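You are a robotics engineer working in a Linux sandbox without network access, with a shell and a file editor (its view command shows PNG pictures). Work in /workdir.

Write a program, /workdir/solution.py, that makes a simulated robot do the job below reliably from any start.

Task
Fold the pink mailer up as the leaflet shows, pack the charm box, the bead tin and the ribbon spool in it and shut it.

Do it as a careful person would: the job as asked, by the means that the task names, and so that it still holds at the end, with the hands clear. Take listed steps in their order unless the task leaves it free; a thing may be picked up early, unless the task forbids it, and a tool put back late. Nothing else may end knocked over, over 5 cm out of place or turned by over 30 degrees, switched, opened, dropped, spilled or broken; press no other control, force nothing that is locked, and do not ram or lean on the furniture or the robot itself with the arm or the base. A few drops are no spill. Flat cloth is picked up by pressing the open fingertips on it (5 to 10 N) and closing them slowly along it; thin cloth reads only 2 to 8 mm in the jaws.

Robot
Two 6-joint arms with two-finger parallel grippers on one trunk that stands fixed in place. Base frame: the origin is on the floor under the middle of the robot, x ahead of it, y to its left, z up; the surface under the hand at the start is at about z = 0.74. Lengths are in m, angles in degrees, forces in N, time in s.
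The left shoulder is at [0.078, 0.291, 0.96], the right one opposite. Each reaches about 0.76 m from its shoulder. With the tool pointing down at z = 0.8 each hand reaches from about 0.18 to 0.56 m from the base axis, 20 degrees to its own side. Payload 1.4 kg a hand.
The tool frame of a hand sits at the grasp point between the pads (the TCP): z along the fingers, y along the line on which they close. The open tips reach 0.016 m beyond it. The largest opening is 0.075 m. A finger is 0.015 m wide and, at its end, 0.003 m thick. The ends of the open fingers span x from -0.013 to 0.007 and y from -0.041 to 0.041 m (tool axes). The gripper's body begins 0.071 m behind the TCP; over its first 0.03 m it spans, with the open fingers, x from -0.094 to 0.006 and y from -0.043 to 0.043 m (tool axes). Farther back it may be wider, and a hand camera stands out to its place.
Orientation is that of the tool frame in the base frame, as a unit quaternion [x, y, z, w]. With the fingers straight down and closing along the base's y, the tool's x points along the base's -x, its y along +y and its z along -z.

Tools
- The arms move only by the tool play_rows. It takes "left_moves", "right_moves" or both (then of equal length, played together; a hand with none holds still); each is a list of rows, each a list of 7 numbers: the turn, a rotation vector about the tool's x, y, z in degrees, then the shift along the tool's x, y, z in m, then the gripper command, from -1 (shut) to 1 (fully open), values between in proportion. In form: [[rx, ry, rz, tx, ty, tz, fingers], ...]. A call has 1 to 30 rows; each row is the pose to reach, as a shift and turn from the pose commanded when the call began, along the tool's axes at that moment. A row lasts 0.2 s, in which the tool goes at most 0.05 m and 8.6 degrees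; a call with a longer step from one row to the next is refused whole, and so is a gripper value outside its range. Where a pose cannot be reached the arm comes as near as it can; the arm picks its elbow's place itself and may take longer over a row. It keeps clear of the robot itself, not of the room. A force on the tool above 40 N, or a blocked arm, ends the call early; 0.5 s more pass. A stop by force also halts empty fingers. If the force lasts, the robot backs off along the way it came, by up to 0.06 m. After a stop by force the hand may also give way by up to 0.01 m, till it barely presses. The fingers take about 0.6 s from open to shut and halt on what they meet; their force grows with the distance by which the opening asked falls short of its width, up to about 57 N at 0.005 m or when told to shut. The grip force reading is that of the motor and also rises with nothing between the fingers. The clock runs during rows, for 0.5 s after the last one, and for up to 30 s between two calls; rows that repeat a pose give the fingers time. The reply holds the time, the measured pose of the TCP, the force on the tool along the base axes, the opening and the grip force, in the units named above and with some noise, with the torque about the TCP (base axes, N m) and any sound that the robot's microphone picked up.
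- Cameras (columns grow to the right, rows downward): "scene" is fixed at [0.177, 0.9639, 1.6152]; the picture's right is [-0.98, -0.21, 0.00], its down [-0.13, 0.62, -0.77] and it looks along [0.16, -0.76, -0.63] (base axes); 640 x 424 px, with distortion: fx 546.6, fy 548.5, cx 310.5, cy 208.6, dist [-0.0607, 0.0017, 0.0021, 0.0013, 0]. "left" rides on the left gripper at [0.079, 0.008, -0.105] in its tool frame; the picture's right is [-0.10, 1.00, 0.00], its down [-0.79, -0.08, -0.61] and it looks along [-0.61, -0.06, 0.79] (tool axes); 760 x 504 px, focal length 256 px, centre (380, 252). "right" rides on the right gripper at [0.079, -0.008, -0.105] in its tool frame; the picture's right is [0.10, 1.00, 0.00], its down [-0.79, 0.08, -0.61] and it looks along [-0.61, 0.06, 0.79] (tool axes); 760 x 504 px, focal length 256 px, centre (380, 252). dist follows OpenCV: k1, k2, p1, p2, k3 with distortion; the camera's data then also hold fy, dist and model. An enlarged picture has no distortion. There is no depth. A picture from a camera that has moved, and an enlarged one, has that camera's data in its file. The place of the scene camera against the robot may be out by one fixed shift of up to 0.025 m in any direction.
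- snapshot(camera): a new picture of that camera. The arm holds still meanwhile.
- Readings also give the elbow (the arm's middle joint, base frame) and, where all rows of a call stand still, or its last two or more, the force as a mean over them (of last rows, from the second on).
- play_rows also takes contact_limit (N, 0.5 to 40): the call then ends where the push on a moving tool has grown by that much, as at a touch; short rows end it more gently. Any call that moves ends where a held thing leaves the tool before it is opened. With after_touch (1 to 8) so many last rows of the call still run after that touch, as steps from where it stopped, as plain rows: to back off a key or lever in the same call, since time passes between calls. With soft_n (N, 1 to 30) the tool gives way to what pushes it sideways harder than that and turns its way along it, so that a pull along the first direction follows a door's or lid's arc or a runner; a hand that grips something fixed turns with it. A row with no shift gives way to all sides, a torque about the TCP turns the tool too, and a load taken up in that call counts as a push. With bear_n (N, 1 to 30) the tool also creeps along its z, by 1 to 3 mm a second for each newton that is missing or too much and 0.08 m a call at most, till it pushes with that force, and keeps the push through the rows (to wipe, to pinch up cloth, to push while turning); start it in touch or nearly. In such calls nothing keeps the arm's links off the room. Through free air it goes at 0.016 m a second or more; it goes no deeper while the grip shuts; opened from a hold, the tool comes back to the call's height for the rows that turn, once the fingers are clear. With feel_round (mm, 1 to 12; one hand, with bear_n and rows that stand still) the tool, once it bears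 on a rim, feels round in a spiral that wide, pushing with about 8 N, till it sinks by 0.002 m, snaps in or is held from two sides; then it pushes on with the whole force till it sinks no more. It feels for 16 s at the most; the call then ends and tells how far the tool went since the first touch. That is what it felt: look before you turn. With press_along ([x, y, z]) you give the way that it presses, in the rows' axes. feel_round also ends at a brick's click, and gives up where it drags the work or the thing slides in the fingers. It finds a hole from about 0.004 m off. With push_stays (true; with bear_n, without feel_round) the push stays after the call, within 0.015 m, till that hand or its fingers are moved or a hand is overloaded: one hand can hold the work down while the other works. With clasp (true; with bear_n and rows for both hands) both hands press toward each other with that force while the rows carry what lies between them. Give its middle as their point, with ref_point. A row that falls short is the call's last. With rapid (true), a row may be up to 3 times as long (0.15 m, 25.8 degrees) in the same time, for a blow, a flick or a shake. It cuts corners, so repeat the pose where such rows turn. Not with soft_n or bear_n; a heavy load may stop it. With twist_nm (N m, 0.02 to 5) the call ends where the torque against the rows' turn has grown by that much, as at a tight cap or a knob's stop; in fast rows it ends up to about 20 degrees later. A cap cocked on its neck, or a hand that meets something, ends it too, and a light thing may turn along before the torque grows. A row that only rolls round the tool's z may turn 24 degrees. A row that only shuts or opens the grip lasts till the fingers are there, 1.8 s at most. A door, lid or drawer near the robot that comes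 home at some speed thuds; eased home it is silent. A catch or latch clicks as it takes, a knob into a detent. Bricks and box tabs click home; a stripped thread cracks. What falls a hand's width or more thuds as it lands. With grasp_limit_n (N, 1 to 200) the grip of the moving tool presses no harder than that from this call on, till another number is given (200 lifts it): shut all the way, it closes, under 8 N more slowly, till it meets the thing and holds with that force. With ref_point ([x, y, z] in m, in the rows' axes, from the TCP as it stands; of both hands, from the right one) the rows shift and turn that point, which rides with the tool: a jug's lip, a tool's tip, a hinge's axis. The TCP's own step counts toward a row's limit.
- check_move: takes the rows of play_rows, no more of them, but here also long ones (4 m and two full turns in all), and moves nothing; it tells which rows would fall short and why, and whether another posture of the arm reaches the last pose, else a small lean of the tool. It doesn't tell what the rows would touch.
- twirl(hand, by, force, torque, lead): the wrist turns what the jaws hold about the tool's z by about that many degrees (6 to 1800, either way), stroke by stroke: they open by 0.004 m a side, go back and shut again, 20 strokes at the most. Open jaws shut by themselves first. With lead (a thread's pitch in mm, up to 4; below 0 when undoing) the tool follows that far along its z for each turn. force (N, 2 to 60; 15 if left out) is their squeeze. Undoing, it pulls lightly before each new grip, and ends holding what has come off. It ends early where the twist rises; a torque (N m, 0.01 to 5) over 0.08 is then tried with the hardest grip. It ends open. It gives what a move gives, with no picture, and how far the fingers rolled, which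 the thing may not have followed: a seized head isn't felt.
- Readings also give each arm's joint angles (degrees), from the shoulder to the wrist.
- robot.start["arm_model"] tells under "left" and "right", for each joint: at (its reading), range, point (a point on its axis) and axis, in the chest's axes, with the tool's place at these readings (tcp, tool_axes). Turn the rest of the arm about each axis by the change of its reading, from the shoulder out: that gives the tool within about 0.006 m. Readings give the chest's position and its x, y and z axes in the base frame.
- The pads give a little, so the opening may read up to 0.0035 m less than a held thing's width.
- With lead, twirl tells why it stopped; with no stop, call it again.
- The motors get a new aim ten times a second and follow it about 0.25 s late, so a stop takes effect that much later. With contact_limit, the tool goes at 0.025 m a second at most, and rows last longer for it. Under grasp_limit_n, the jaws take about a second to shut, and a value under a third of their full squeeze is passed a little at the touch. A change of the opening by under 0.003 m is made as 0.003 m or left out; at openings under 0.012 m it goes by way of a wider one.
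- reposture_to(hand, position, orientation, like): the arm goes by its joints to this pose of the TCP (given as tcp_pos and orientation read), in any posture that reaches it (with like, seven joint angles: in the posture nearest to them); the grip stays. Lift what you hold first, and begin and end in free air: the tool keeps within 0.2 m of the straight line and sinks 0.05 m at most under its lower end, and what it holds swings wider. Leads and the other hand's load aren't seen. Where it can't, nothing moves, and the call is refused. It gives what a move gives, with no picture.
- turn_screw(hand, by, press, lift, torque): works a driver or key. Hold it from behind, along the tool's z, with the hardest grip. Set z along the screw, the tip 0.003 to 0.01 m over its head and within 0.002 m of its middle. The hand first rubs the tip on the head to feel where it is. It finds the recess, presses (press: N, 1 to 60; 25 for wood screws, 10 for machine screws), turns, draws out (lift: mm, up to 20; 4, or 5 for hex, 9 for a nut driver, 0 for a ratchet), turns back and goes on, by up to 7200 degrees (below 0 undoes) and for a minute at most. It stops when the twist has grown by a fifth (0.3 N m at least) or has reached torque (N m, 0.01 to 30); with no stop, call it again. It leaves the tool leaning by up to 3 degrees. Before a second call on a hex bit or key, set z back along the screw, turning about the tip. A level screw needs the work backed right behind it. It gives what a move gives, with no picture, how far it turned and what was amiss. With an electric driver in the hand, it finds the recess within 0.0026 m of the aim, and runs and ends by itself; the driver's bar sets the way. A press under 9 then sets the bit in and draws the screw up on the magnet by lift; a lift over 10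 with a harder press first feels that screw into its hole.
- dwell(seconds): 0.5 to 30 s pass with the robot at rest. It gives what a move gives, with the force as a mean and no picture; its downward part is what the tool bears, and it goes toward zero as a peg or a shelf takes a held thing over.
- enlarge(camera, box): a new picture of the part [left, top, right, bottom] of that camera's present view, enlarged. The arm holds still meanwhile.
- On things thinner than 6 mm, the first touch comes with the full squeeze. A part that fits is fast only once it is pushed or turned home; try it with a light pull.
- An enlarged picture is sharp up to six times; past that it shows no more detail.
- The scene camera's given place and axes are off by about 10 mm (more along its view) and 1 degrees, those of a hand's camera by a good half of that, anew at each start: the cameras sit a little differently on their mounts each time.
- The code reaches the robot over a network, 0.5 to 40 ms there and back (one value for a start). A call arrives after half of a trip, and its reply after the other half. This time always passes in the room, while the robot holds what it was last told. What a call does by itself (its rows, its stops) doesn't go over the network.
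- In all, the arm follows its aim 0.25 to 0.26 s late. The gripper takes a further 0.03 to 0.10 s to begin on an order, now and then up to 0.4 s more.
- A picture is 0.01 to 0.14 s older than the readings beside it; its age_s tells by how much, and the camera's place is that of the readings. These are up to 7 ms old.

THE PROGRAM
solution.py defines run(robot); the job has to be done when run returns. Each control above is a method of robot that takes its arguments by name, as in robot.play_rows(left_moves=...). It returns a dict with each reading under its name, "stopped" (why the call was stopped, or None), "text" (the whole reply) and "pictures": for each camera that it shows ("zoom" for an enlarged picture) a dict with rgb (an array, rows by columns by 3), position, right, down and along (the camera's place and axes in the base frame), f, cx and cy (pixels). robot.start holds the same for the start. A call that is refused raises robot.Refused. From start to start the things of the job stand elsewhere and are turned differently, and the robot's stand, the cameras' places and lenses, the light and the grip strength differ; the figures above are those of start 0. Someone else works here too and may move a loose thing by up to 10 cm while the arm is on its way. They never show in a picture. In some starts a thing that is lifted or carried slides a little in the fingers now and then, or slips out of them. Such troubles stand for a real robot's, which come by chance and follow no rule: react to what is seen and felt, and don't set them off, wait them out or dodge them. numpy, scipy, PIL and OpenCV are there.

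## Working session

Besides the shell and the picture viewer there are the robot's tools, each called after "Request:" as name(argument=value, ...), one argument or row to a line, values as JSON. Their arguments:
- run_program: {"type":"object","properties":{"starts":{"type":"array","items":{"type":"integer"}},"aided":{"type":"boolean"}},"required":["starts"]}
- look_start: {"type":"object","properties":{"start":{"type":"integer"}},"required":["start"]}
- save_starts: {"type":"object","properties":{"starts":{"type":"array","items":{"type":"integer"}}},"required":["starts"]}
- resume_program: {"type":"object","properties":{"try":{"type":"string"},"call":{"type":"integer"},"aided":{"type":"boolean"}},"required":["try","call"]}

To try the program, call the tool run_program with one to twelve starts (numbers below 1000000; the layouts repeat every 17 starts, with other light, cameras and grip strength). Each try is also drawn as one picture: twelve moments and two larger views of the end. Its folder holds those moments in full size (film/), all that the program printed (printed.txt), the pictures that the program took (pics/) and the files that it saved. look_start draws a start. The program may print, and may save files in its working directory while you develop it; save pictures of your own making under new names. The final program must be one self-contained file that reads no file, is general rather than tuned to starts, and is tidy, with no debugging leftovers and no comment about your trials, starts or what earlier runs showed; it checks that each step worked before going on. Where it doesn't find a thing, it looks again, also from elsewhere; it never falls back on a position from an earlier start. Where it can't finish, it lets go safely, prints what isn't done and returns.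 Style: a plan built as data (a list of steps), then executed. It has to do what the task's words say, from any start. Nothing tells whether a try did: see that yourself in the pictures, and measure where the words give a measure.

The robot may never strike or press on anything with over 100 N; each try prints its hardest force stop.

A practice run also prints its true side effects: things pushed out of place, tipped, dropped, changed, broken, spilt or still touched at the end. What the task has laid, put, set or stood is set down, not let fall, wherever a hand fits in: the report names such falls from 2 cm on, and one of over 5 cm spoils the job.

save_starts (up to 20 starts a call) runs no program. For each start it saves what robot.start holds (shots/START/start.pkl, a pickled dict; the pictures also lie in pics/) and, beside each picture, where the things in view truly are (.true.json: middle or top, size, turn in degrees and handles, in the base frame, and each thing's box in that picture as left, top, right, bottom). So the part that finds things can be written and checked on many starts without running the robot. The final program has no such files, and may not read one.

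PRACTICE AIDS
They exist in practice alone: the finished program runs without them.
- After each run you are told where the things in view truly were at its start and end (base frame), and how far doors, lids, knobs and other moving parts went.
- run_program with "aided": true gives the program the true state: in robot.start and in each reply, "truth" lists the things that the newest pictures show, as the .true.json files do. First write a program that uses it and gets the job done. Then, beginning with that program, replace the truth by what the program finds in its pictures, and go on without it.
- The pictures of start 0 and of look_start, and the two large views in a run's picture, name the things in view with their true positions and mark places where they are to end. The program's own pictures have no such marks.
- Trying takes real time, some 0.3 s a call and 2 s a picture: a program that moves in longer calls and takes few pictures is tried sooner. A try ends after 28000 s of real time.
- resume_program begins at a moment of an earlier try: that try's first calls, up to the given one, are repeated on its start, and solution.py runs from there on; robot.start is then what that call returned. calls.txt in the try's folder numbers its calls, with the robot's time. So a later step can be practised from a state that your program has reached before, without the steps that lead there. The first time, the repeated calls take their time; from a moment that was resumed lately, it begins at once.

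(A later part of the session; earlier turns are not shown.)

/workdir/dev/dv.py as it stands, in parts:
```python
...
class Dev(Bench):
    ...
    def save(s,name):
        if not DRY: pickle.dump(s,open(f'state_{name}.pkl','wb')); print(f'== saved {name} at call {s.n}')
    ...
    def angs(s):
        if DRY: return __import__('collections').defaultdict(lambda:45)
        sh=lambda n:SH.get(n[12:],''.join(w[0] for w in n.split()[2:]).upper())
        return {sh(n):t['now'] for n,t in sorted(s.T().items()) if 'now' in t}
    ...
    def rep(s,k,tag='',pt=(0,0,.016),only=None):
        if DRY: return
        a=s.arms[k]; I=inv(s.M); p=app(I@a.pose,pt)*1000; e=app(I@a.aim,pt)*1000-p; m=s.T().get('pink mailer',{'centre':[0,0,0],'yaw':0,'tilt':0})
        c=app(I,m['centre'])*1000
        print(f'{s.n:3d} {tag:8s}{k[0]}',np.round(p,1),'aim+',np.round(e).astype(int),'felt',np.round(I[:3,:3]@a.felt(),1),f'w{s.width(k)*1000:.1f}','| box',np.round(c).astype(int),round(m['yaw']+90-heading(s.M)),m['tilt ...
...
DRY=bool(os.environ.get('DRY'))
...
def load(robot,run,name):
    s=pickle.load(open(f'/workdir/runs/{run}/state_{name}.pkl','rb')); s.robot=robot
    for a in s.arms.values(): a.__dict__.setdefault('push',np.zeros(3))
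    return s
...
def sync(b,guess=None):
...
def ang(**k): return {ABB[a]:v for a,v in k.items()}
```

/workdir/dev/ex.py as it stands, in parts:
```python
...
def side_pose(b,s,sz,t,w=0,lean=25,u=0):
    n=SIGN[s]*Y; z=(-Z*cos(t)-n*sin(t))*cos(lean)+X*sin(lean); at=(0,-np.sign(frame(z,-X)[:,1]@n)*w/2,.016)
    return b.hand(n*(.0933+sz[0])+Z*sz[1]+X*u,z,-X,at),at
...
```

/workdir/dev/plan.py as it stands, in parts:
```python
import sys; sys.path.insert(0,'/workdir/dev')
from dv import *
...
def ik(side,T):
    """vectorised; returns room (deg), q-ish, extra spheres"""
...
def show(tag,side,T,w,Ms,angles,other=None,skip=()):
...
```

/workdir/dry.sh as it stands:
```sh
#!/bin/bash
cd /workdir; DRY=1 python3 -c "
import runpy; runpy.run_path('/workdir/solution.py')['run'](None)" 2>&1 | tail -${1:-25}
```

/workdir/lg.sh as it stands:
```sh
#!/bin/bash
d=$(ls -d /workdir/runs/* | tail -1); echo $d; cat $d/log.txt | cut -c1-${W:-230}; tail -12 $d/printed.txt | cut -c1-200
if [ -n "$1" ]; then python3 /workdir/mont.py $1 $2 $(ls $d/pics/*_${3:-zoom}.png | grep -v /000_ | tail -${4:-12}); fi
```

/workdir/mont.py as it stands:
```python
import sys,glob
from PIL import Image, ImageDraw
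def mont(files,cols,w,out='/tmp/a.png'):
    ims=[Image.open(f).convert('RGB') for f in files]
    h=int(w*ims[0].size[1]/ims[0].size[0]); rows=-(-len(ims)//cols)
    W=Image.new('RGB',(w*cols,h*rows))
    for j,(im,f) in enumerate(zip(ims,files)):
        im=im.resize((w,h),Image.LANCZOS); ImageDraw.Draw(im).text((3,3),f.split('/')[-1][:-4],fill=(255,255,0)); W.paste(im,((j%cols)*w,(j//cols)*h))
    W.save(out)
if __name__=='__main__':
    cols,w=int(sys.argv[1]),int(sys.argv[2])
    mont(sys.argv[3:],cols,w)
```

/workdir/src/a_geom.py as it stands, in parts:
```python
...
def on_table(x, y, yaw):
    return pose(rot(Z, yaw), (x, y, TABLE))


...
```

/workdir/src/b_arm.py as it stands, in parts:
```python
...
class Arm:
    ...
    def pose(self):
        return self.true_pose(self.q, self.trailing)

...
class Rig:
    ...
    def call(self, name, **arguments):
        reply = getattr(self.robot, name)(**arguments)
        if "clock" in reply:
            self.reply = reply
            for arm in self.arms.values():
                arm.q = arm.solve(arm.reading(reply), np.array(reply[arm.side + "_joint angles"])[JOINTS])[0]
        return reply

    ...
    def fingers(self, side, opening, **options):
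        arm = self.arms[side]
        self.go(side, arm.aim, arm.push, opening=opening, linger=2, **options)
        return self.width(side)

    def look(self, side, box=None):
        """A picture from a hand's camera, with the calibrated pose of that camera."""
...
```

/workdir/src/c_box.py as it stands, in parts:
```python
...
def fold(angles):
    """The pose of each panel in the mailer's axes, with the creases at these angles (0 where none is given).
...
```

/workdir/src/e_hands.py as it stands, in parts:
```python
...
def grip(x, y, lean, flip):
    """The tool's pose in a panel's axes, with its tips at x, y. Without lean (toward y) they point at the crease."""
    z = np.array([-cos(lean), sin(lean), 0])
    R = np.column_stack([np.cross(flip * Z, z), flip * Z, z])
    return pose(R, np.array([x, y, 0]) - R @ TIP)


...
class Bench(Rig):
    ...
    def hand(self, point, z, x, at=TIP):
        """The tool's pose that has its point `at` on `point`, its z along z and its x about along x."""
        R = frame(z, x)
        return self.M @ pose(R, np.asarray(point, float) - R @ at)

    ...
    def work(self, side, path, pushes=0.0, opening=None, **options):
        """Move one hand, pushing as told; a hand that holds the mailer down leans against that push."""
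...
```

Request:
resume_program(
  try="063_start3",
  call=425,
  aided=true,
)

```text
start 3: the program ran to its end; ended at 468 s after 43 calls; force stops 0; side effects: order box lid is still touched; order box left dust is still touched; picture: runs/064_start3/film.png
truly, at the start (base frame, m): pink mailer middle [0.344, -0.135, 0.741], turned -83.0 degrees; charm box middle [0.335, 0.172, 0.752], turned -99.0 degrees; pink mailer inside top [0.348, -0.134, 0.743], turned -83.0 degrees; bead tin middle [0.422, 0.152, 0.752], turned -113.0 degrees; ribbon spool middle [0.51, 0.132, 0.752], turned -88.0 degrees; pink mailer front wall middle [0.255, -0.146, 0.741], turned to 0.0 degrees (shut 90.0, open 0.0); order tray middle [0.422, 0.152, 0.744], turned -103.0 degrees; pink mailer left outer wall middle [0.329, -0.01, 0.741], turned to -0.0 degrees (shut 90.0, open 0.0); pink mailer left front ear middle [0.242, -0.03, 0.741], turned to -0.0 degrees (shut 90.0, open 0.0); pink mailer back wall middle [0.434, -0.123, 0.741], turned to -0.0 degrees (shut 90.0, open 0.0); pink mailer left inner wall middle [0.321, 0.058, 0.741], turned to 0.0 degrees (shut 90.0, open 0.0); pink mailer right outer wall middle [0.36, -0.259, 0.741], turned to -0.0 degrees (shut 90.0, open 0.0); pink mailer right front ear middle [0.27, -0.261, 0.741], turned to -0.0 degrees (shut 90.0, open 0.0); pink mailer left wall top middle [0.325, 0.024, 0.741], turned to 0.0 degrees (shut 90.0, open 0.0); pink mailer left back ear middle [0.419, -0.008, 0.741], turned to 0.0 degrees (shut 90.0, open 0.0); pink mailer right back ear middle [0.447, -0.239, 0.741], turned to 0.0 degrees (shut 90.0, open 0.0)
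truly, at the end (base frame, m): pink mailer middle [0.371, -0.19, 0.742], turned -90.0 degrees; charm box middle [0.335, 0.172, 0.752], turned -99.0 degrees; pink mailer inside top [0.375, -0.19, 0.743], turned -90.0 degrees; bead tin middle [0.422, 0.152, 0.752], turned -113.0 degrees; ribbon spool middle [0.51, 0.132, 0.752], turned -88.0 degrees; pink mailer left lid wing middle [0.446, -0.085, 0.86], turned to 1.1 degrees (shut 90.0, open 0.0); pink mailer right inner wall middle [0.371, -0.298, 0.816], turned to 35.6 degrees (shut 90.0, open 0.0); pink mailer right wall top middle [0.372, -0.323, 0.793], turned to 55.6 degrees (shut 90.0, open 0.0); pink mailer right lid wing middle [0.447, -0.295, 0.86], turned to 0.1 degrees (shut 90.0, open 0.0); pink mailer lid middle [0.446, -0.19, 0.859], turned to -19.1 degrees (shut 90.0, open 0.0); pink mailer right front ear middle [0.337, -0.28, 0.773], turned to 89.5 degrees (shut 90.0, open 0.0); pink mailer right back ear middle [0.403, -0.28, 0.771], turned to 89.4 degrees (shut 90.0, open 0.0); pink mailer right outer wall middle [0.371, -0.304, 0.766], turned to 50.3 degrees (shut 90.0, open 0.0); pink mailer left back ear middle [0.403, -0.105, 0.771], turned to 100.8 degrees (shut 90.0, open 0.0); pink mailer tuck flap middle [0.472, -0.19, 0.94], turned to 0.0 degrees (shut 90.0, open 0.0); pink mailer back wall middle [0.429, -0.19, 0.773], turned to 91.4 degrees (shut 90.0, open 0.0)
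truly, parts that move: pink mailer front wall turns from 90 (shut) to 0 (open) degrees: 0 at the start, 0 to 91.4 on the way, 87.5 at the end; pink mailer left outer wall turns from 90 (shut) to 0 (open) degrees: -0 at the start, -0 to 1.1 on the way, 0.7 at the end; pink mailer left front ear turns from 90 (shut) to 0 (open) degrees: -0 at the start, -0 to 100.8 on the way, 100.7 at the end; pink mailer back wall turns from 90 (shut) to 0 (open) degrees: -0 at the start, -0 to 92.3 on the way, 91.4 at the end; pink mailer left inner wall turns from 90 (shut) to 0 (open) degrees: 0 at the start, 0 to 0.1 on the way, 0.1 at the end; pink mailer right outer wall turns from 90 (shut) to 0 (open) degrees: -0 at the start, -0 to 90.6 on the way, 50.3 at the end; pink mailer right front ear turns from 90 (shut) to 0 (open) degrees: -0 at the start, -0 to 102.5 on the way, 89.5 at the end; pink mailer left wall top turns from 90 (shut) to 0 (open) degrees: 0 at the start, 0 to 0.2 on the way, 0.2 at the end
```

```bash
cd /workdir; ./lg.sh
```

```text
/workdir/runs/064_start3
432 lifted  l [71.4 78.5 137.1] aim+ [2 0 7] felt [-0.1 0.4 1] w2.2 | box [4 6 16] 2 8 BW=83 LBE=101 LFE=101 LID=-19 RFE=98
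434 under   r [-1.4 -214 5.6] aim+ [1 3 1] felt [0.6 1.2 -0.8] w0.0 | box [6 7 16] 2 9 BW=83 LBE=101 LFE=101 LID=-20 RBE=97 RFE=98
438 down    l [77.2 73 113.9] aim+ [-4 -3 1] felt [0.4 -1.5 -7.9] w2.2 | box [9 7 2] 1 0 BW=91 LBE=101 LFE=101 LID=-18 RBE=97 RFE=98 RIW=3 ROW=5 RWT=3
440 up60    r [1.7 -152.7 82.8] aim+ [-2 2 -1] felt [0 1.8 -0.6] w0.0 | box [9 7 2] 1 0 BW=91 LBE=101 LFE=101 LID=-18 RBE=97 RFE=98 RIW=6 ROW=51 RWT=7
442 up88    r [-0.2 -105.6 99.8] aim+ [0 0 -1] felt [-0.2 1.6 -1.1] w0.0 | box [9 7 1] 1 0 BW=91 FW=87 LBE=101 LFE=101 LID=-19 RBE=97 RFE=98 RIW=5 ROW=81 RWT=6
== saved raised at call 442
444 open    r [-3.8 -105.2 88.3] aim+ [4 -5 -2] felt [0.2 0.5 0.1] w33.9 | box [6 5 1] 1 0 BW=91 RBE=97 RFE=98 RIW=3 ROW=83 RWT=4
446 12,8    r [-7.1 -83.6 86.8] aim+ [7 -4 -1] felt [1 4.6 -3.1] w33.9 | box [6 5 1] 1 0 BW=91 FW=87 RBE=97 RFE=98 RIW=11 ROW=91 RWT=17
448 36,12   r [-7.3 -76 80.4] aim+ [7 -4 0] felt [0.6 3.8 -4.6] w33.9 | box [6 5 1] 1 0 BW=91 FW=87 RBE=97 RFE=98 RIW=11 ROW=91 RWT=38
450 62,15   r [-7.5 -70.8 68.6] aim+ [7 -4 4] felt [-0.5 1.5 -6.4] w34.2 | box [6 5 1] 1 0 BW=91 FW=87 RBE=97 RFE=98 RIW=11 ROW=91 RWT=70
452 85,20   r [-7.5 -73 58.3] aim+ [7 0 5] felt [0.4 0.8 -10.7] w34.4 | box [6 5 1] 1 0 BW=91 FW=88 RBE=97 RFE=100 RIW=12 ROW=89 RWT=94
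454 90,40   r [-7.9 -71.4 56.4] aim+ [8 -2 -1] felt [2.5 1.6 -17.4] w28.6 | box [6 5 1] 1 0 BW=91 FW=88 RBE=97 RFE=102 RIW=16 ROW=91 RWT=93
456 90,60   r [-8.5 -74.9 44.4] aim+ [8 0 3] felt [0.7 -0.2 -8.9] w22.1 | box [6 5 1] 1 0 BW=91 FW=89 RBE=94 RFE=92 RIW=47 ROW=89 RWT=98
458 90,76   r [-8.6 -79.5 39.6] aim+ [8 0 2] felt [0.8 -0.2 -8.1] w16.5 | box [6 5 1] 1 0 BW=91 FW=88 RBE=90 RFE=90 RIW=64 ROW=89 RWT=97
460 90,88   r [-8.4 -82 38.9] aim+ [8 -2 -4] felt [3.5 -0.4 -14.5] w16.0 | box [6 5 1] 1 0 BW=91 FW=88 RBE=90 RFE=90 RIW=65 ROW=89 RWT=97
== saved rolled at call 460
461 dwell   r [-1.9 -87.7 41.2] aim+ [8 -2 -4] felt [3.5 -0.4 -14.5] w16.0 | box [6 5 1] 1 0 BW=91 FW=88 LBE=101 LFE=101 LID=-19 RBE=90 RFE=90 RIW=65 ROW=89 RWT=97
465 opened  r [3.6 -87.1 37.4] aim+ [2 -2 0] felt [0.6 -0.7 -1] w44.8 | box [6 5 1] 1 0 BW=91 FW=88 LBE=101 LFE=101 LID=-19 RBE=90 RFE=90 RIW=55 ROW=88 RWT=88
467 free    r [4.6 -89.5 98] aim+ [1 0 -1] felt [0.6 -0.1 -1.2] w44.8 | box [6 5 2] 1 0 BW=91 FW=88 LBE=101 LFE=101 LID=-19 RBE=89 RFE=90 RIW=36 ROW=50 RWT=56
```

```bash
cd /workdir; cat >> dev/ex.py <<'E'
def zoom(b,s,p,half=40):
    if DRY: return
    a=b.arms[s]; C=a.pose@a.mount; q=app(inv(C),app(b.M,p)); x,y=380+256*q[0]/q[2],252+256*q[1]/q[2]
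    if not(half<x<760-half and half*.66<y<504-half*.66): print('not in view',x,y); return
    return b.look(s,[int(x-half),int(y-half*.66),int(x+half),int(y+half*.66)])
def tab(b,s):
    if DRY: return
    A=b.angs(); k=s[0].upper(); o,w,i=A[k+'OW'],A[k+'WT'],A[k+'IW']
    print(f'      {o} {w} {i} tab v={93.3+63*cos(o)+7*cos(o+w)+64*cos(o+w+i):.1f} z={1.5+63*sin(o)+7*sin(o+w)+64*sin(o+w+i):.1f} grip {b.reply[s+"_finger_force"]}')
E
cat > solution.py <<'E'
import sys,time; sys.path.insert(0,'/workdir/dev')
from ex import *
@guarded
def run(robot):
    b=load(robot,'064_start3','rolled'); b.call('dwell',seconds=0.5); sync(b); s='right'; O=[s[0].upper()+k for k in('OW','WT','IW','FE','BE')]+['BW','FW']
    tab(b,s); b.look(s); zoom(b,s,(-.025,-.075,.005),70)
    P=lambda z,w:side_pose(b,s,(.0015-w/2,z),0,0,22,0)[0]
    b.go(s,b.arms[s].pose); b.fingers(s,.034); b.work(s,P(.016,.034),step=.01); b.rep(s,'low',only=O); tab(b,s)
    for w in (.028,.024,.02,.016,.012):
        b.work(s,P(.016+(.028-w)*.2,w),opening=w,linger=3); b.rep(s,f'{w}',only=O); tab(b,s)
    b.save('w12')
    b.fingers(s,0); b.rep(s,'shut',only=O); tab(b,s)
    b.fingers(s,.04); b.rep(s,'opened',only=O); tab(b,s); b.go(s,pose(None,.07*Z)@b.arms[s].aim); b.rep(s,'free',only=O); tab(b,s)
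    b.go(s,b.hand((.02,-.05,.07),(.1,0,-1),-X)); b.look(s); zoom(b,s,(-.025,-.086,.003),60); zoom(b,s,(.025,-.086,.003),60)
E
./dry.sh
```

```text
(no output)
```

Request:
resume_program(
  try="064_start3",
  call=460,
  aided=true,
)

```text
start 3: the program ran to its end; ended at 478 s after 30 calls; force stops 0; side effects: order box lid is still touched; order box left dust is still touched; picture: runs/065_start3/film.png
truly, at the start (base frame, m): pink mailer middle [0.344, -0.135, 0.741], turned -83.0 degrees; charm box middle [0.335, 0.172, 0.752], turned -99.0 degrees; pink mailer inside top [0.348, -0.134, 0.743], turned -83.0 degrees; bead tin middle [0.422, 0.152, 0.752], turned -113.0 degrees; ribbon spool middle [0.51, 0.132, 0.752], turned -88.0 degrees; pink mailer front wall middle [0.255, -0.146, 0.741], turned to 0.0 degrees (shut 90.0, open 0.0); order tray middle [0.422, 0.152, 0.744], turned -103.0 degrees; pink mailer left outer wall middle [0.329, -0.01, 0.741], turned to -0.0 degrees (shut 90.0, open 0.0); pink mailer left front ear middle [0.242, -0.03, 0.741], turned to -0.0 degrees (shut 90.0, open 0.0); pink mailer back wall middle [0.434, -0.123, 0.741], turned to -0.0 degrees (shut 90.0, open 0.0); pink mailer left inner wall middle [0.321, 0.058, 0.741], turned to 0.0 degrees (shut 90.0, open 0.0); pink mailer right outer wall middle [0.36, -0.259, 0.741], turned to -0.0 degrees (shut 90.0, open 0.0); pink mailer right front ear middle [0.27, -0.261, 0.741], turned to -0.0 degrees (shut 90.0, open 0.0); pink mailer left wall top middle [0.325, 0.024, 0.741], turned to 0.0 degrees (shut 90.0, open 0.0); pink mailer left back ear middle [0.419, -0.008, 0.741], turned to 0.0 degrees (shut 90.0, open 0.0); pink mailer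 right back ear middle [0.447, -0.239, 0.741], turned to 0.0 degrees (shut 90.0, open 0.0)
truly, at the end (base frame, m): pink mailer middle [0.375, -0.193, 0.742], turned -86.0 degrees; pink mailer inside top [0.379, -0.193, 0.743], turned -86.0 degrees; ribbon spool middle [0.51, 0.132, 0.752], turned -88.0 degrees; pink mailer left lid wing middle [0.453, -0.082, 0.859], turned to -1.9 degrees (shut 90.0, open 0.0); pink mailer right inner wall middle [0.382, -0.294, 0.804], turned to 58.4 degrees (shut 90.0, open 0.0); pink mailer right back ear middle [0.418, -0.281, 0.775], turned to 89.4 degrees (shut 90.0, open 0.0); pink mailer right front ear middle [0.347, -0.286, 0.773], turned to 89.5 degrees (shut 90.0, open 0.0); pink mailer lid middle [0.459, -0.187, 0.859], turned to -11.0 degrees (shut 90.0, open 0.0); pink mailer right wall top middle [0.384, -0.325, 0.794], turned to 56.5 degrees (shut 90.0, open 0.0); pink mailer right outer wall middle [0.383, -0.306, 0.766], turned to 50.9 degrees (shut 90.0, open 0.0); pink mailer back wall middle [0.438, -0.189, 0.773], turned to 83.0 degrees (shut 90.0, open 0.0); pink mailer front wall middle [0.314, -0.198, 0.773], turned to 86.3 degrees (shut 90.0, open 0.0); pink mailer left back ear middle [0.406, -0.106, 0.775], turned to 100.7 degrees (shut 90.0, open 0.0); pink mailer right lid wing middle [0.467, -0.293, 0.859], turned to 0.1 degrees (shut 90.0, open 0.0); pink mailer tuck flap middle [0.486, -0.186, 0.94], turned to 0.0 degrees (shut 90.0, open 0.0); pink mailer left front ear middle [0.334, -0.111, 0.773], turned to 100.6 degrees (shut 90.0, open 0.0)
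truly, parts that move: pink mailer front wall turns from 90 (shut) to 0 (open) degrees: 0 at the start, 0 to 88.7 on the way, 86.3 at the end; pink mailer left outer wall turns from 90 (shut) to 0 (open) degrees: -0 at the start, -0 to 1.1 on the way, 0.7 at the end; pink mailer left front ear turns from 90 (shut) to 0 (open) degrees: -0 at the start, -0 to 100.8 on the way, 100.6 at the end; pink mailer back wall turns from 90 (shut) to 0 (open) degrees: -0 at the start, -0 to 92.3 on the way, 83 at the end; pink mailer left inner wall turns from 90 (shut) to 0 (open) degrees: 0 at the start, 0 to 0.1 on the way, 0.1 at the end; pink mailer right outer wall turns from 90 (shut) to 0 (open) degrees: -0 at the start, -0 to 90.6 on the way, 50.9 at the end; pink mailer right front ear turns from 90 (shut) to 0 (open) degrees: -0 at the start, -0 to 102.5 on the way, 89.5 at the end; pink mailer left wall top turns from 90 (shut) to 0 (open) degrees: 0 at the start, 0 to 0 on the way, 0 at the end
```

```bash
cd /workdir; ./lg.sh; d=$(ls -d runs/* | tail -1); ls $d/pics; python3 mont.py 2 760 $(ls $d/pics/*.png | grep -v /000_)
```

```text
/workdir/runs/065_start3
      89.1 96.6 65.0 tab v=66.2 z=3.4 grip 30.6
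469 low     r [1.2 -78.8 17] aim+ [-1 1 -1] felt [0.2 -0 -1.2] w33.9 | box [6 5 1] 1 0 BW=91 FW=88 RBE=90 RFE=90 RIW=56 ROW=89 RWT=97
      88.9 97.3 56.5 tab v=58.2 z=6.9 grip 0.1
471 0.028   r [1.3 -81.2 16.8] aim+ [-2 0 -1] felt [-0.2 0.2 -0.1] w27.4 | box [6 5 1] 1 0 BW=91 FW=88 RBE=90 RFE=90 RIW=61 ROW=90 RWT=98
      90.1 98.2 61.4 tab v=64.1 z=3.5 grip 2.7
473 0.024   r [1.4 -82.1 17.1] aim+ [-2 -1 0] felt [-0.2 -0.1 -0.3] w25.2 | box [6 5 1] 1 0 BW=91 FW=88 RBE=90 RFE=90 RIW=67 ROW=89 RWT=95
      89.4 94.9 66.8 tab v=66.2 z=3.4 grip 9.5
475 0.02    r [1.2 -83 17.4] aim+ [-1 -2 0] felt [-0.3 -0.4 -0.2] w22.1 | box [6 5 2] 1 0 BW=91 FW=88 RBE=90 RFE=90 RIW=79 ROW=90 RWT=86
      89.5 86.1 78.9 tab v=69.8 z=3.4 grip 13.9
477 0.016   r [1.2 -85.4 18.3] aim+ [-1 -1 0] felt [-0.2 -0.3 -0.4] w17.1 | box [6 5 2] 1 0 BW=91 FW=88 RBE=90 RFE=90 RIW=95 ROW=90 RWT=76
      89.5 75.7 94.8 tab v=76.0 z=3.3 grip 10.6
479 0.012   r [0.8 -88.5 19.1] aim+ [-1 0 0] felt [-0.3 -0 0.2] w12.3 | box [6 5 2] 1 0 BW=91 FW=88 RBE=90 RFE=90 RIW=106 ROW=90 RWT=70
      89.8 69.6 106.2 tab v=82.1 z=3.2 grip 6.3
== saved w12 at call 479
481 shut    r [0.3 -89.3 19.1] aim+ [-1 0 0] felt [-0.3 0.2 0.3] w8.4 | box [5 5 2] 1 0 BW=91 FW=86 RBE=90 RFE=90 RIW=111 ROW=90 RWT=69
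      90.0 69.1 110.9 tab v=86.8 z=3.0 grip 52.0
483 opened  r [-0.2 -87.9 19.8] aim+ [0 -1 -1] felt [0 -0.1 -0.8] w40.6 | box [6 5 1] 1 0 BW=91 FW=86 RBE=90 RFE=90 RIW=89 ROW=88 RWT=71
      88.5 71.2 88.8 tab v=64.9 z=7.4 grip 0.1
485 free    r [-2.9 -87.7 89.2] aim+ [2 -1 0] felt [0.3 -0.2 -0.7] w40.3 | box [6 5 1] 1 0 FW=86 RBE=89 RFE=90 RIW=59 ROW=51 RWT=57
      51.2 56.6 58.6 tab v=68.4 z=72.3 grip 0.0
519_right.json
519_right.png
520_zoom.json
520_zoom.png
545_right.json
545_right.png
546_zoom.json
546_zoom.png
547_zoom.json
547_zoom.png
```

View /tmp/a.png

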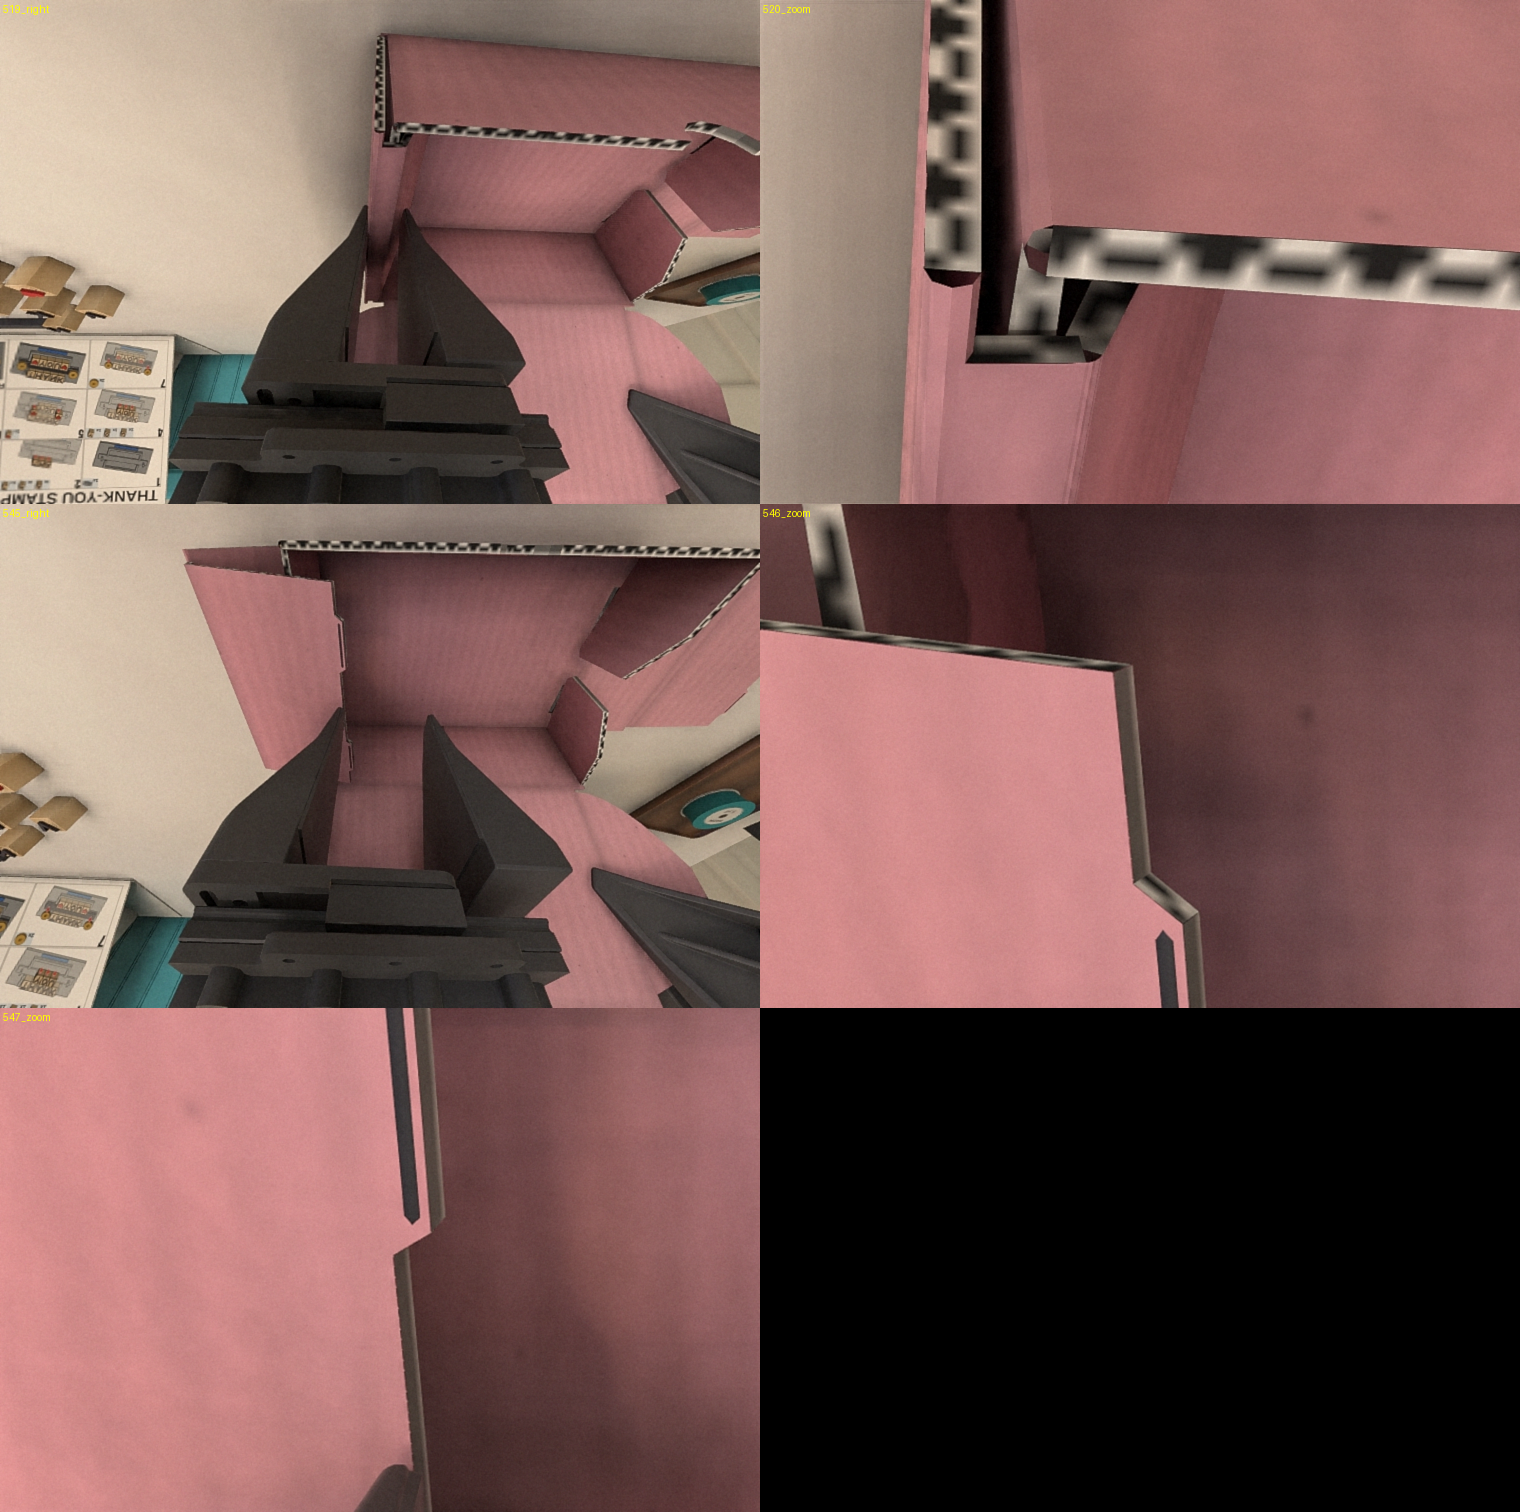

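```bash
cd /workdir; cat > solution.py <<'E'
import sys,time; sys.path.insert(0,'/workdir/dev')
from ex import *
@guarded
def run(robot):
    b=load(robot,'065_start3','w12'); b.call('dwell',seconds=0.5); s='right'; O=[s[0].upper()+k for k in('OW','WT','IW','FE','BE')]+['BW','FW']
    P=lambda z,w:side_pose(b,s,(.0015-w/2,z),0,0,22,0)[0]
    tab(b,s)
    b.fingers(s,.009); tab(b,s); b.call('dwell',seconds=1); b.rep(s,'9',only=O); tab(b,s)
    b.go(s,P(.014,.009),-5*Z,step=.01,linger=2); b.rep(s,'down',only=O); tab(b,s)
    b.fingers(s,.014); tab(b,s); b.fingers(s,0,grasp_limit_n=7); tab(b,s); b.call('dwell',seconds=2); b.rep(s,'7N',only=O); tab(b,s)
    b.go(s,b.arms[s].pose); b.fingers(s,.04,grasp_limit_n=200); b.rep(s,'opened',only=O); tab(b,s); b.go(s,pose(None,.07*Z)@b.arms[s].aim); b.rep(s,'free',only=O); tab(b,s)
    b.go(s,b.hand((.02,.03,.05),(.1,0,-1),-X)); b.look(s); zoom(b,s,(-.025,-.086,.003),60); zoom(b,s,(.025,-.086,.003),60)
E
./dry.sh
```

```text
   dry 498 line [12] hands:6@8r4
```

Request:
resume_program(
  try="065_start3",
  call=479,
  aided=true,
)

```text
start 3: the program ran to its end; ended at 488 s after 22 calls; force stops 0; side effects: order box lid is still touched; order box left dust is still touched; order box flap is still touched; picture: runs/066_start3/film.png
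truly, at the start (base frame, m): pink mailer middle [0.344, -0.135, 0.741], turned -83.0 degrees; charm box middle [0.335, 0.172, 0.752], turned -99.0 degrees; pink mailer inside top [0.348, -0.134, 0.743], turned -83.0 degrees; bead tin middle [0.422, 0.152, 0.752], turned -113.0 degrees; ribbon spool middle [0.51, 0.132, 0.752], turned -88.0 degrees; pink mailer front wall middle [0.255, -0.146, 0.741], turned to 0.0 degrees (shut 90.0, open 0.0); order tray middle [0.422, 0.152, 0.744], turned -103.0 degrees; pink mailer left outer wall middle [0.329, -0.01, 0.741], turned to -0.0 degrees (shut 90.0, open 0.0); pink mailer left front ear middle [0.242, -0.03, 0.741], turned to -0.0 degrees (shut 90.0, open 0.0); pink mailer back wall middle [0.434, -0.123, 0.741], turned to -0.0 degrees (shut 90.0, open 0.0); pink mailer left inner wall middle [0.321, 0.058, 0.741], turned to 0.0 degrees (shut 90.0, open 0.0); pink mailer right outer wall middle [0.36, -0.259, 0.741], turned to -0.0 degrees (shut 90.0, open 0.0); pink mailer right front ear middle [0.27, -0.261, 0.741], turned to -0.0 degrees (shut 90.0, open 0.0); pink mailer left wall top middle [0.325, 0.024, 0.741], turned to 0.0 degrees (shut 90.0, open 0.0); pink mailer left back ear middle [0.419, -0.008, 0.741], turned to 0.0 degrees (shut 90.0, open 0.0); pink mailer right back ear middle [0.447, -0.239, 0.741], turned to 0.0 degrees (shut 90.0, open 0.0)
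truly, at the end (base frame, m): pink mailer middle [0.384, -0.189, 0.762], turned -84.0 degrees; charm box middle [0.335, 0.172, 0.752], turned -99.0 degrees; pink mailer inside top [0.388, -0.188, 0.762], turned -84.0 degrees; ribbon spool middle [0.51, 0.132, 0.752], turned -88.0 degrees; pink mailer left lid wing middle [0.466, -0.075, 0.856], turned to -0.7 degrees (shut 90.0, open 0.0); pink mailer front wall middle [0.339, -0.194, 0.813], turned to 88.1 degrees (shut 90.0, open 0.0); pink mailer left front ear middle [0.354, -0.107, 0.804], turned to 100.6 degrees (shut 90.0, open 0.0); pink mailer back wall middle [0.449, -0.182, 0.771], turned to 91.0 degrees (shut 90.0, open 0.0); pink mailer lid middle [0.476, -0.179, 0.856], turned to 3.8 degrees (shut 90.0, open 0.0); pink mailer left back ear middle [0.416, -0.1, 0.779], turned to 100.7 degrees (shut 90.0, open 0.0); pink mailer right inner wall middle [0.405, -0.274, 0.793], turned to 98.2 degrees (shut 90.0, open 0.0); pink mailer right wall top middle [0.416, -0.276, 0.822], turned to 81.0 degrees (shut 90.0, open 0.0); pink mailer right front ear middle [0.373, -0.281, 0.804], turned to 89.5 degrees (shut 90.0, open 0.0); pink mailer right outer wall middle [0.405, -0.281, 0.792], turned to 89.6 degrees (shut 90.0, open 0.0); pink mailer tuck flap middle [0.501, -0.177, 0.937], turned to -2.8 degrees (shut 90.0, open 0.0); pink mailer left outer wall middle [0.372, -0.065, 0.765], turned to 4.8 degrees (shut 90.0, open 0.0)
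truly, parts that move: pink mailer front wall turns from 90 (shut) to 0 (open) degrees: 0 at the start, 0 to 88.1 on the way, 88.1 at the end; pink mailer left outer wall turns from 90 (shut) to 0 (open) degrees: -0 at the start, -0 to 4.8 on the way, 4.8 at the end; pink mailer left front ear turns from 90 (shut) to 0 (open) degrees: -0 at the start, -0 to 100.6 on the way, 100.6 at the end; pink mailer back wall turns from 90 (shut) to 0 (open) degrees: -0 at the start, -0 to 91.2 on the way, 91 at the end; pink mailer left inner wall turns from 90 (shut) to 0 (open) degrees: 0 at the start, 0 to 0 on the way, 0 at the end; pink mailer right outer wall turns from 90 (shut) to 0 (open) degrees: -0 at the start, -0 to 90.1 on the way, 89.6 at the end; pink mailer right front ear turns from 90 (shut) to 0 (open) degrees: -0 at the start, -0 to 90.1 on the way, 89.5 at the end; pink mailer left wall top turns from 90 (shut) to 0 (open) degrees: 0 at the start, 0 to 0 on the way, 0 at the end
```

```bash
cd /workdir; ./lg.sh; d=$(ls -d runs/* | tail -1); python3 mont.py 3 600 $(ls $d/pics/*.png | grep -v /000_)
```

```text
/workdir/runs/066_start3
      89.8 69.6 106.2 tab v=82.1 z=3.2 grip 6.3
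      90.0 69.2 109.8 tab v=85.6 z=3.0 grip 6.3
483 9       r [0.5 -89.8 19.2] aim+ [-1 1 0] felt [-0.2 0.3 -0.2] w9.2 | box [5 5 2] 1 0 BW=91 FW=87 RFE=90 RIW=109 ROW=90 RWT=71
      90.0 70.9 109.2 tab v=86.8 z=2.8 grip 3.4
    ! 485 heard: click, click
485 down    r [0.3 -90.6 15.8] aim+ [0 0 -2] felt [0.3 0.3 -6.4] w9.5 | box [5 5 1] 1 0 BW=91 FW=88 RFE=90 RIW=100 ROW=90 RWT=80
      89.7 80.3 100.0 tab v=86.7 z=1.7 grip 4.2
      89.6 80.4 98.9 tab v=85.6 z=1.7 grip 0.0
      89.7 81.0 99.4 tab v=86.8 z=1.6 grip 20.8
490 7N      r [-16.1 -90.7 5] aim+ [15 0 9] felt [-0.4 -0.2 1.1] w9.0 | box [5 5 1] 1 0 BW=91 FW=88 RFE=90 RIW=99 ROW=90 RWT=81
      89.7 81.0 99.4 tab v=86.8 z=1.6 grip 21.1
494 opened  r [-16.6 -99.9 5.2] aim+ [0 9 0] felt [-0 2 -0.1] w39.8 | box [5 5 1] 1 0 BW=91 FW=88 RFE=90 RIW=98 ROW=90 RWT=81
      89.6 81.0 98.2 tab v=85.5 z=1.7 grip 0.0
496 free    r [-18.2 -93.7 74.3] aim+ [2 3 1] felt [-0.2 0.6 0.5] w39.8 | box [5 5 1] 1 0 BW=91 FW=88 RFE=90 RIW=98 ROW=90 RWT=81
      89.6 81.0 98.2 tab v=85.5 z=1.7 grip 0.1
    ! 498 the right forearm leant on something, up to 7 N
```

```bash
cd /workdir; cat > /tmp/t.py <<'E'
import sys; sys.path.insert(0,'/workdir/dev')
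from plan import *
A=ang(BW=88,LID=-20,FW=88,ROW=90,RWT=81,RIW=99,RFE=90,RBE=90,LFE=100,LBE=100)
Ms=[on_table(.36,-.195,0),on_table(.37,-.07,0)]
for y,lean in ((.06,-27),(.05,-20),(.04,-15),(.03,0)):
    show(f'hold{y}','right',fold(A)['front wall']@grip(.032,y,lean,-1),.04,Ms,A,skip=('front wall',))
A.update(ang(LOW=90,LWT=81,LIW=99,LFE=90,LBE=90))
for LID in (-20,-5,10,40):
  A['lid']=LID
  for s in SIDES:
    g=SIGN[s]
    for lean in (15,25):
      for flip in (1,-1):
        T=fold(A)[s+' lid wing']@grip(-.02,0,g*lean,flip)
        Ms=[on_table(.36,-.07,0),on_table(.36,-.02,0),on_table(.36,-.07,10),on_table(.40,-.07,0),on_table(.33,-.07,0)]
        if ik(s,(Ms[1]@T)[None])[0][0]>-3: show(f'{s[0]}{LID} {lean} {flip}',s,T,0,Ms,A,skip=('lid',s+' lid wing','tuck flap'))
  for flip in (1,-1):
    for x in (.045,-.035):
        T=fold(A)['tuck flap']@grip(x,0,0,flip); show(f'tuck{x} {flip}','right',T,0,Ms,A,skip=('lid','tuck flap'))
E
python3 /tmp/t.py
```

```text
hold0.06 z[0.03 0.45 -0.89] x[0.02 -0.89 -0.45] room [28 38] q [15 137 13 23 -60] RIW:2@43 RWT:2@43 RFE:7@35 ROW:7@43
hold0.05 z[0.03 0.34 -0.94] x[0.01 -0.94 -0.34] room [32 43] q [17 132 18 16 -55] RWT:15@43 RIW:15@43
hold0.04 z[0.03 0.26 -0.97] x[0.01 -0.97 -0.26] room [33 47] q [20 128 22 11 -52] 
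hold0.03 z[0.03 0 -1] x[0 -1 0] room [39 53] q [29 114 35 -1 -45] 
l-20 15 -1z[-0.1 -0.97 -0.24] x[-0.36 0.26 -0.9] room [4 0 12 3 5] q [38 112 -15 -70 20] 
l-20 25 1z[-0.16 -0.91 -0.39] x[0.34 -0.42 0.84] room [-14 2 -35 -11 -17] q [43 111 6 -65 -135] 
l-20 25 -1z[-0.16 -0.91 -0.39] x[-0.34 0.42 -0.84] room [10 9 15 10 11] q [38 99 16 -64 37] 
r-20 15 1z[-0.1 0.97 -0.24] x[-0.36 -0.26 -0.9] room [0 -1 -12 0 0] q [44 94 62 75 -89] 
r-20 15 -1z[-0.1 0.97 -0.24] x[0.36 0.26 0.9] room [1 -1 -3 1 2] q [54 101 58 73 79] 
r-20 25 1z[-0.16 0.91 -0.39] x[-0.34 -0.42 -0.84] room [9 8 -5 9 9] q [42 91 63 66 -83] 
r-20 25 -1z[-0.16 0.91 -0.39] x[0.34 0.42 0.84] room [11 9 3 11 11] q [49 99 58 64 84] 
tuck0.045 1z[-0.37 0 -0.93] x[0 -1 0] room [-30 -30 -30 -30 -30] q [67 14 119 11 -61] 
tuck-0.035 1z[-0.37 0 -0.93] x[0 -1 0] room [-30 -30 -30 -30 -30] q [73 14 112 12 -59] 
tuck0.045 -1z[-0.37 0 -0.93] x[0 1 0] room [-30 -30 -30 -30 -30] q [65 14 121 8 111] 
tuck-0.035 -1z[-0.37 0 -0.93] x[0 1 0] room [-30 -30 -30 -30 -11] q [57 45 99 9 112] 
l-5 15 -1z[-0.03 -0.97 -0.26] x[-0.12 0.26 -0.96] room [9 4 18 7 10] q [31 123 -27 -65 27] 
l-5 25 1 z[-0.05 -0.91 -0.42] x[0.11 -0.42 0.9] room [-12 2 -29 -9 -15] q [39 121 -12 -60 -133] 
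l-5 25 -1z[-0.05 -0.91 -0.42] x[-0.11 0.42 -0.9] room [16 13 23 15 17] q [29 115 -1 -58 39] 
r-5 15 1 z[-0.03 0.97 -0.26] x[-0.12 -0.26 -0.96] room [0 1 2 0 0] q [33 111 42 75 -89] 
r-5 15 -1z[-0.03 0.97 -0.26] x[0.12 0.26 0.96] room [1 0 4 1 1] q [48 110 41 74 77] 
r-5 25 1 z[-0.05 0.91 -0.42] x[-0.11 -0.42 -0.9] room [10 11 11 10 10] q [28 110 41 65 -82] 
r-5 25 -1z[-0.05 0.91 -0.42] x[0.11 0.42 0.9] room [10 10 13 10 10] q [42 112 40 65 84] 
tuck0.045 1z[-0.12 0 -0.99] x[0 -1 0] room [-30 -30 -30 -30 -30] q [60 14 112 4 -54] 
tuck-0.035 1z[-0.12 0 -0.99] x[0 -1 0] room [1 -30 -1 -30 8] q [46 59 80 4 -53] 
tuck0.045 -1z[-0.12 0 -0.99] x[0 1 0] room [-11 -30 -19 -30 -4] q [36 58 92 3 116] 
tuck-0.035 -1z[-0.12 0 -0.99] x[0 1 0] room [3 -3 8 2 1] q [34 80 73 3 117] 
l10 15 -1z[0.04 -0.97 -0.26] x[0.13 0.26 -0.96] room [14 8 24 12 15] q [27 133 -40 -60 35] 
l10 25 1 z[0.06 -0.91 -0.42] x[-0.13 -0.42 0.9] room [-9 3 -22 -6 -11] q [36 130 -29 -55 -129] 
l10 25 -1z[0.06 -0.91 -0.42] x[0.13 0.42 -0.9] room [23 18 32 21 24] q [22 128 -19 -51 43] 
r10 15 1 z[0.04 0.97 -0.26] x[0.13 -0.26 -0.96] room [0 3 -2 0 0] q [24 127 20 75 -88] 
r10 15 -1z[0.04 0.97 -0.26] x[-0.13 0.26 0.96] room [0 1 2 0 0] q [43 119 23 75 76] 
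r10 25 1 z[0.06 0.91 -0.42] x[0.13 -0.42 -0.9] room [11 14 10 11 11] q [18 128 19 64 -81] 
r10 25 -1z[0.06 0.91 -0.42] x[-0.13 0.42 0.9] room [10 11 11 10 10] q [36 123 20 65 83] 
tuck0.045 1z[0.14 0 -0.99] x[0 -1 0] room [11 3 13 5 14] q [26 74 74 -6 -46] 
tuck-0.035 1z[0.14 0 -0.99] x[0 -1 0] room [28 21 29 23 30] q [29 87 58 -5 -47] 
tuck0.045 -1z[0.14 0 -0.99] x[0 1 0] room [-2 -9 8 1 -5] q [13 92 69 -4 123] 
tuck-0.035 -1z[0.14 0 -0.99] x[0 1 0] room [-2 -8 8 1 -4] q [18 104 52 -4 122] 
l40 15 1 z[0.16 -0.97 -0.2] x[-0.59 -0.26 0.76] room [-3 4 -10 -2 -5] q [50 137 -76 -57 -123] LOW:16@52 LWT:16@52
l40 15 -1z[0.16 -0.97 -0.2] x[0.59 0.26 -0.76] room [21 15 10 21 15] q [31 150 -73 -49 53] 
l40 25 1 z[0.26 -0.91 -0.33] x[-0.56 -0.42 0.71] room [2 9 -6 4 0] q [41 143 -65 -46 -118] 
l40 25 -1z[0.26 -0.91 -0.33] x[0.56 0.42 -0.71] room [31 26 25 33 25] q [22 150 -58 -36 56] 
r40 15 1 z[0.16 0.97 -0.2] x[0.59 -0.26 -0.76] room [0 8 -13 0 0] q [19 154 -32 75 -88] 
r40 15 -1z[0.16 0.97 -0.2] x[-0.59 0.26 0.76] room [-2 4 -3 -2 -2] q [41 136 -21 77 76] ROW:16@52 RWT:16@52
r40 25 1 z[0.26 0.91 -0.33] x[0.56 -0.42 -0.71] room [13 21 6 13 13] q [11 158 -35 62 -81] 
r40 25 -1z[0.26 0.91 -0.33] x[-0.56 0.42 0.71] room [8 14 5 8 8] q [33 144 -29 67 83] 
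tuck0.045 1z[0.62 0 -0.79] x[0 -1 0] room [42 41 47 45 41] q [4 118 40 -34 -29] 
tuck-0.035 1z[0.62 0 -0.79] x[0 -1 0] room [45 43 49 47 44] q [14 123 20 -31 -38] 
tuck0.045 -1z[0.62 0 -0.79] x[0 1 0] room [-16 -23 -1 -9 -22] q [-15 136 36 -31 140] 
tuck-0.035 -1z[0.62 0 -0.79] x[0 1 0] room [-8 -15 5 -3 -13] q [-1 141 12 -27 131] 
```

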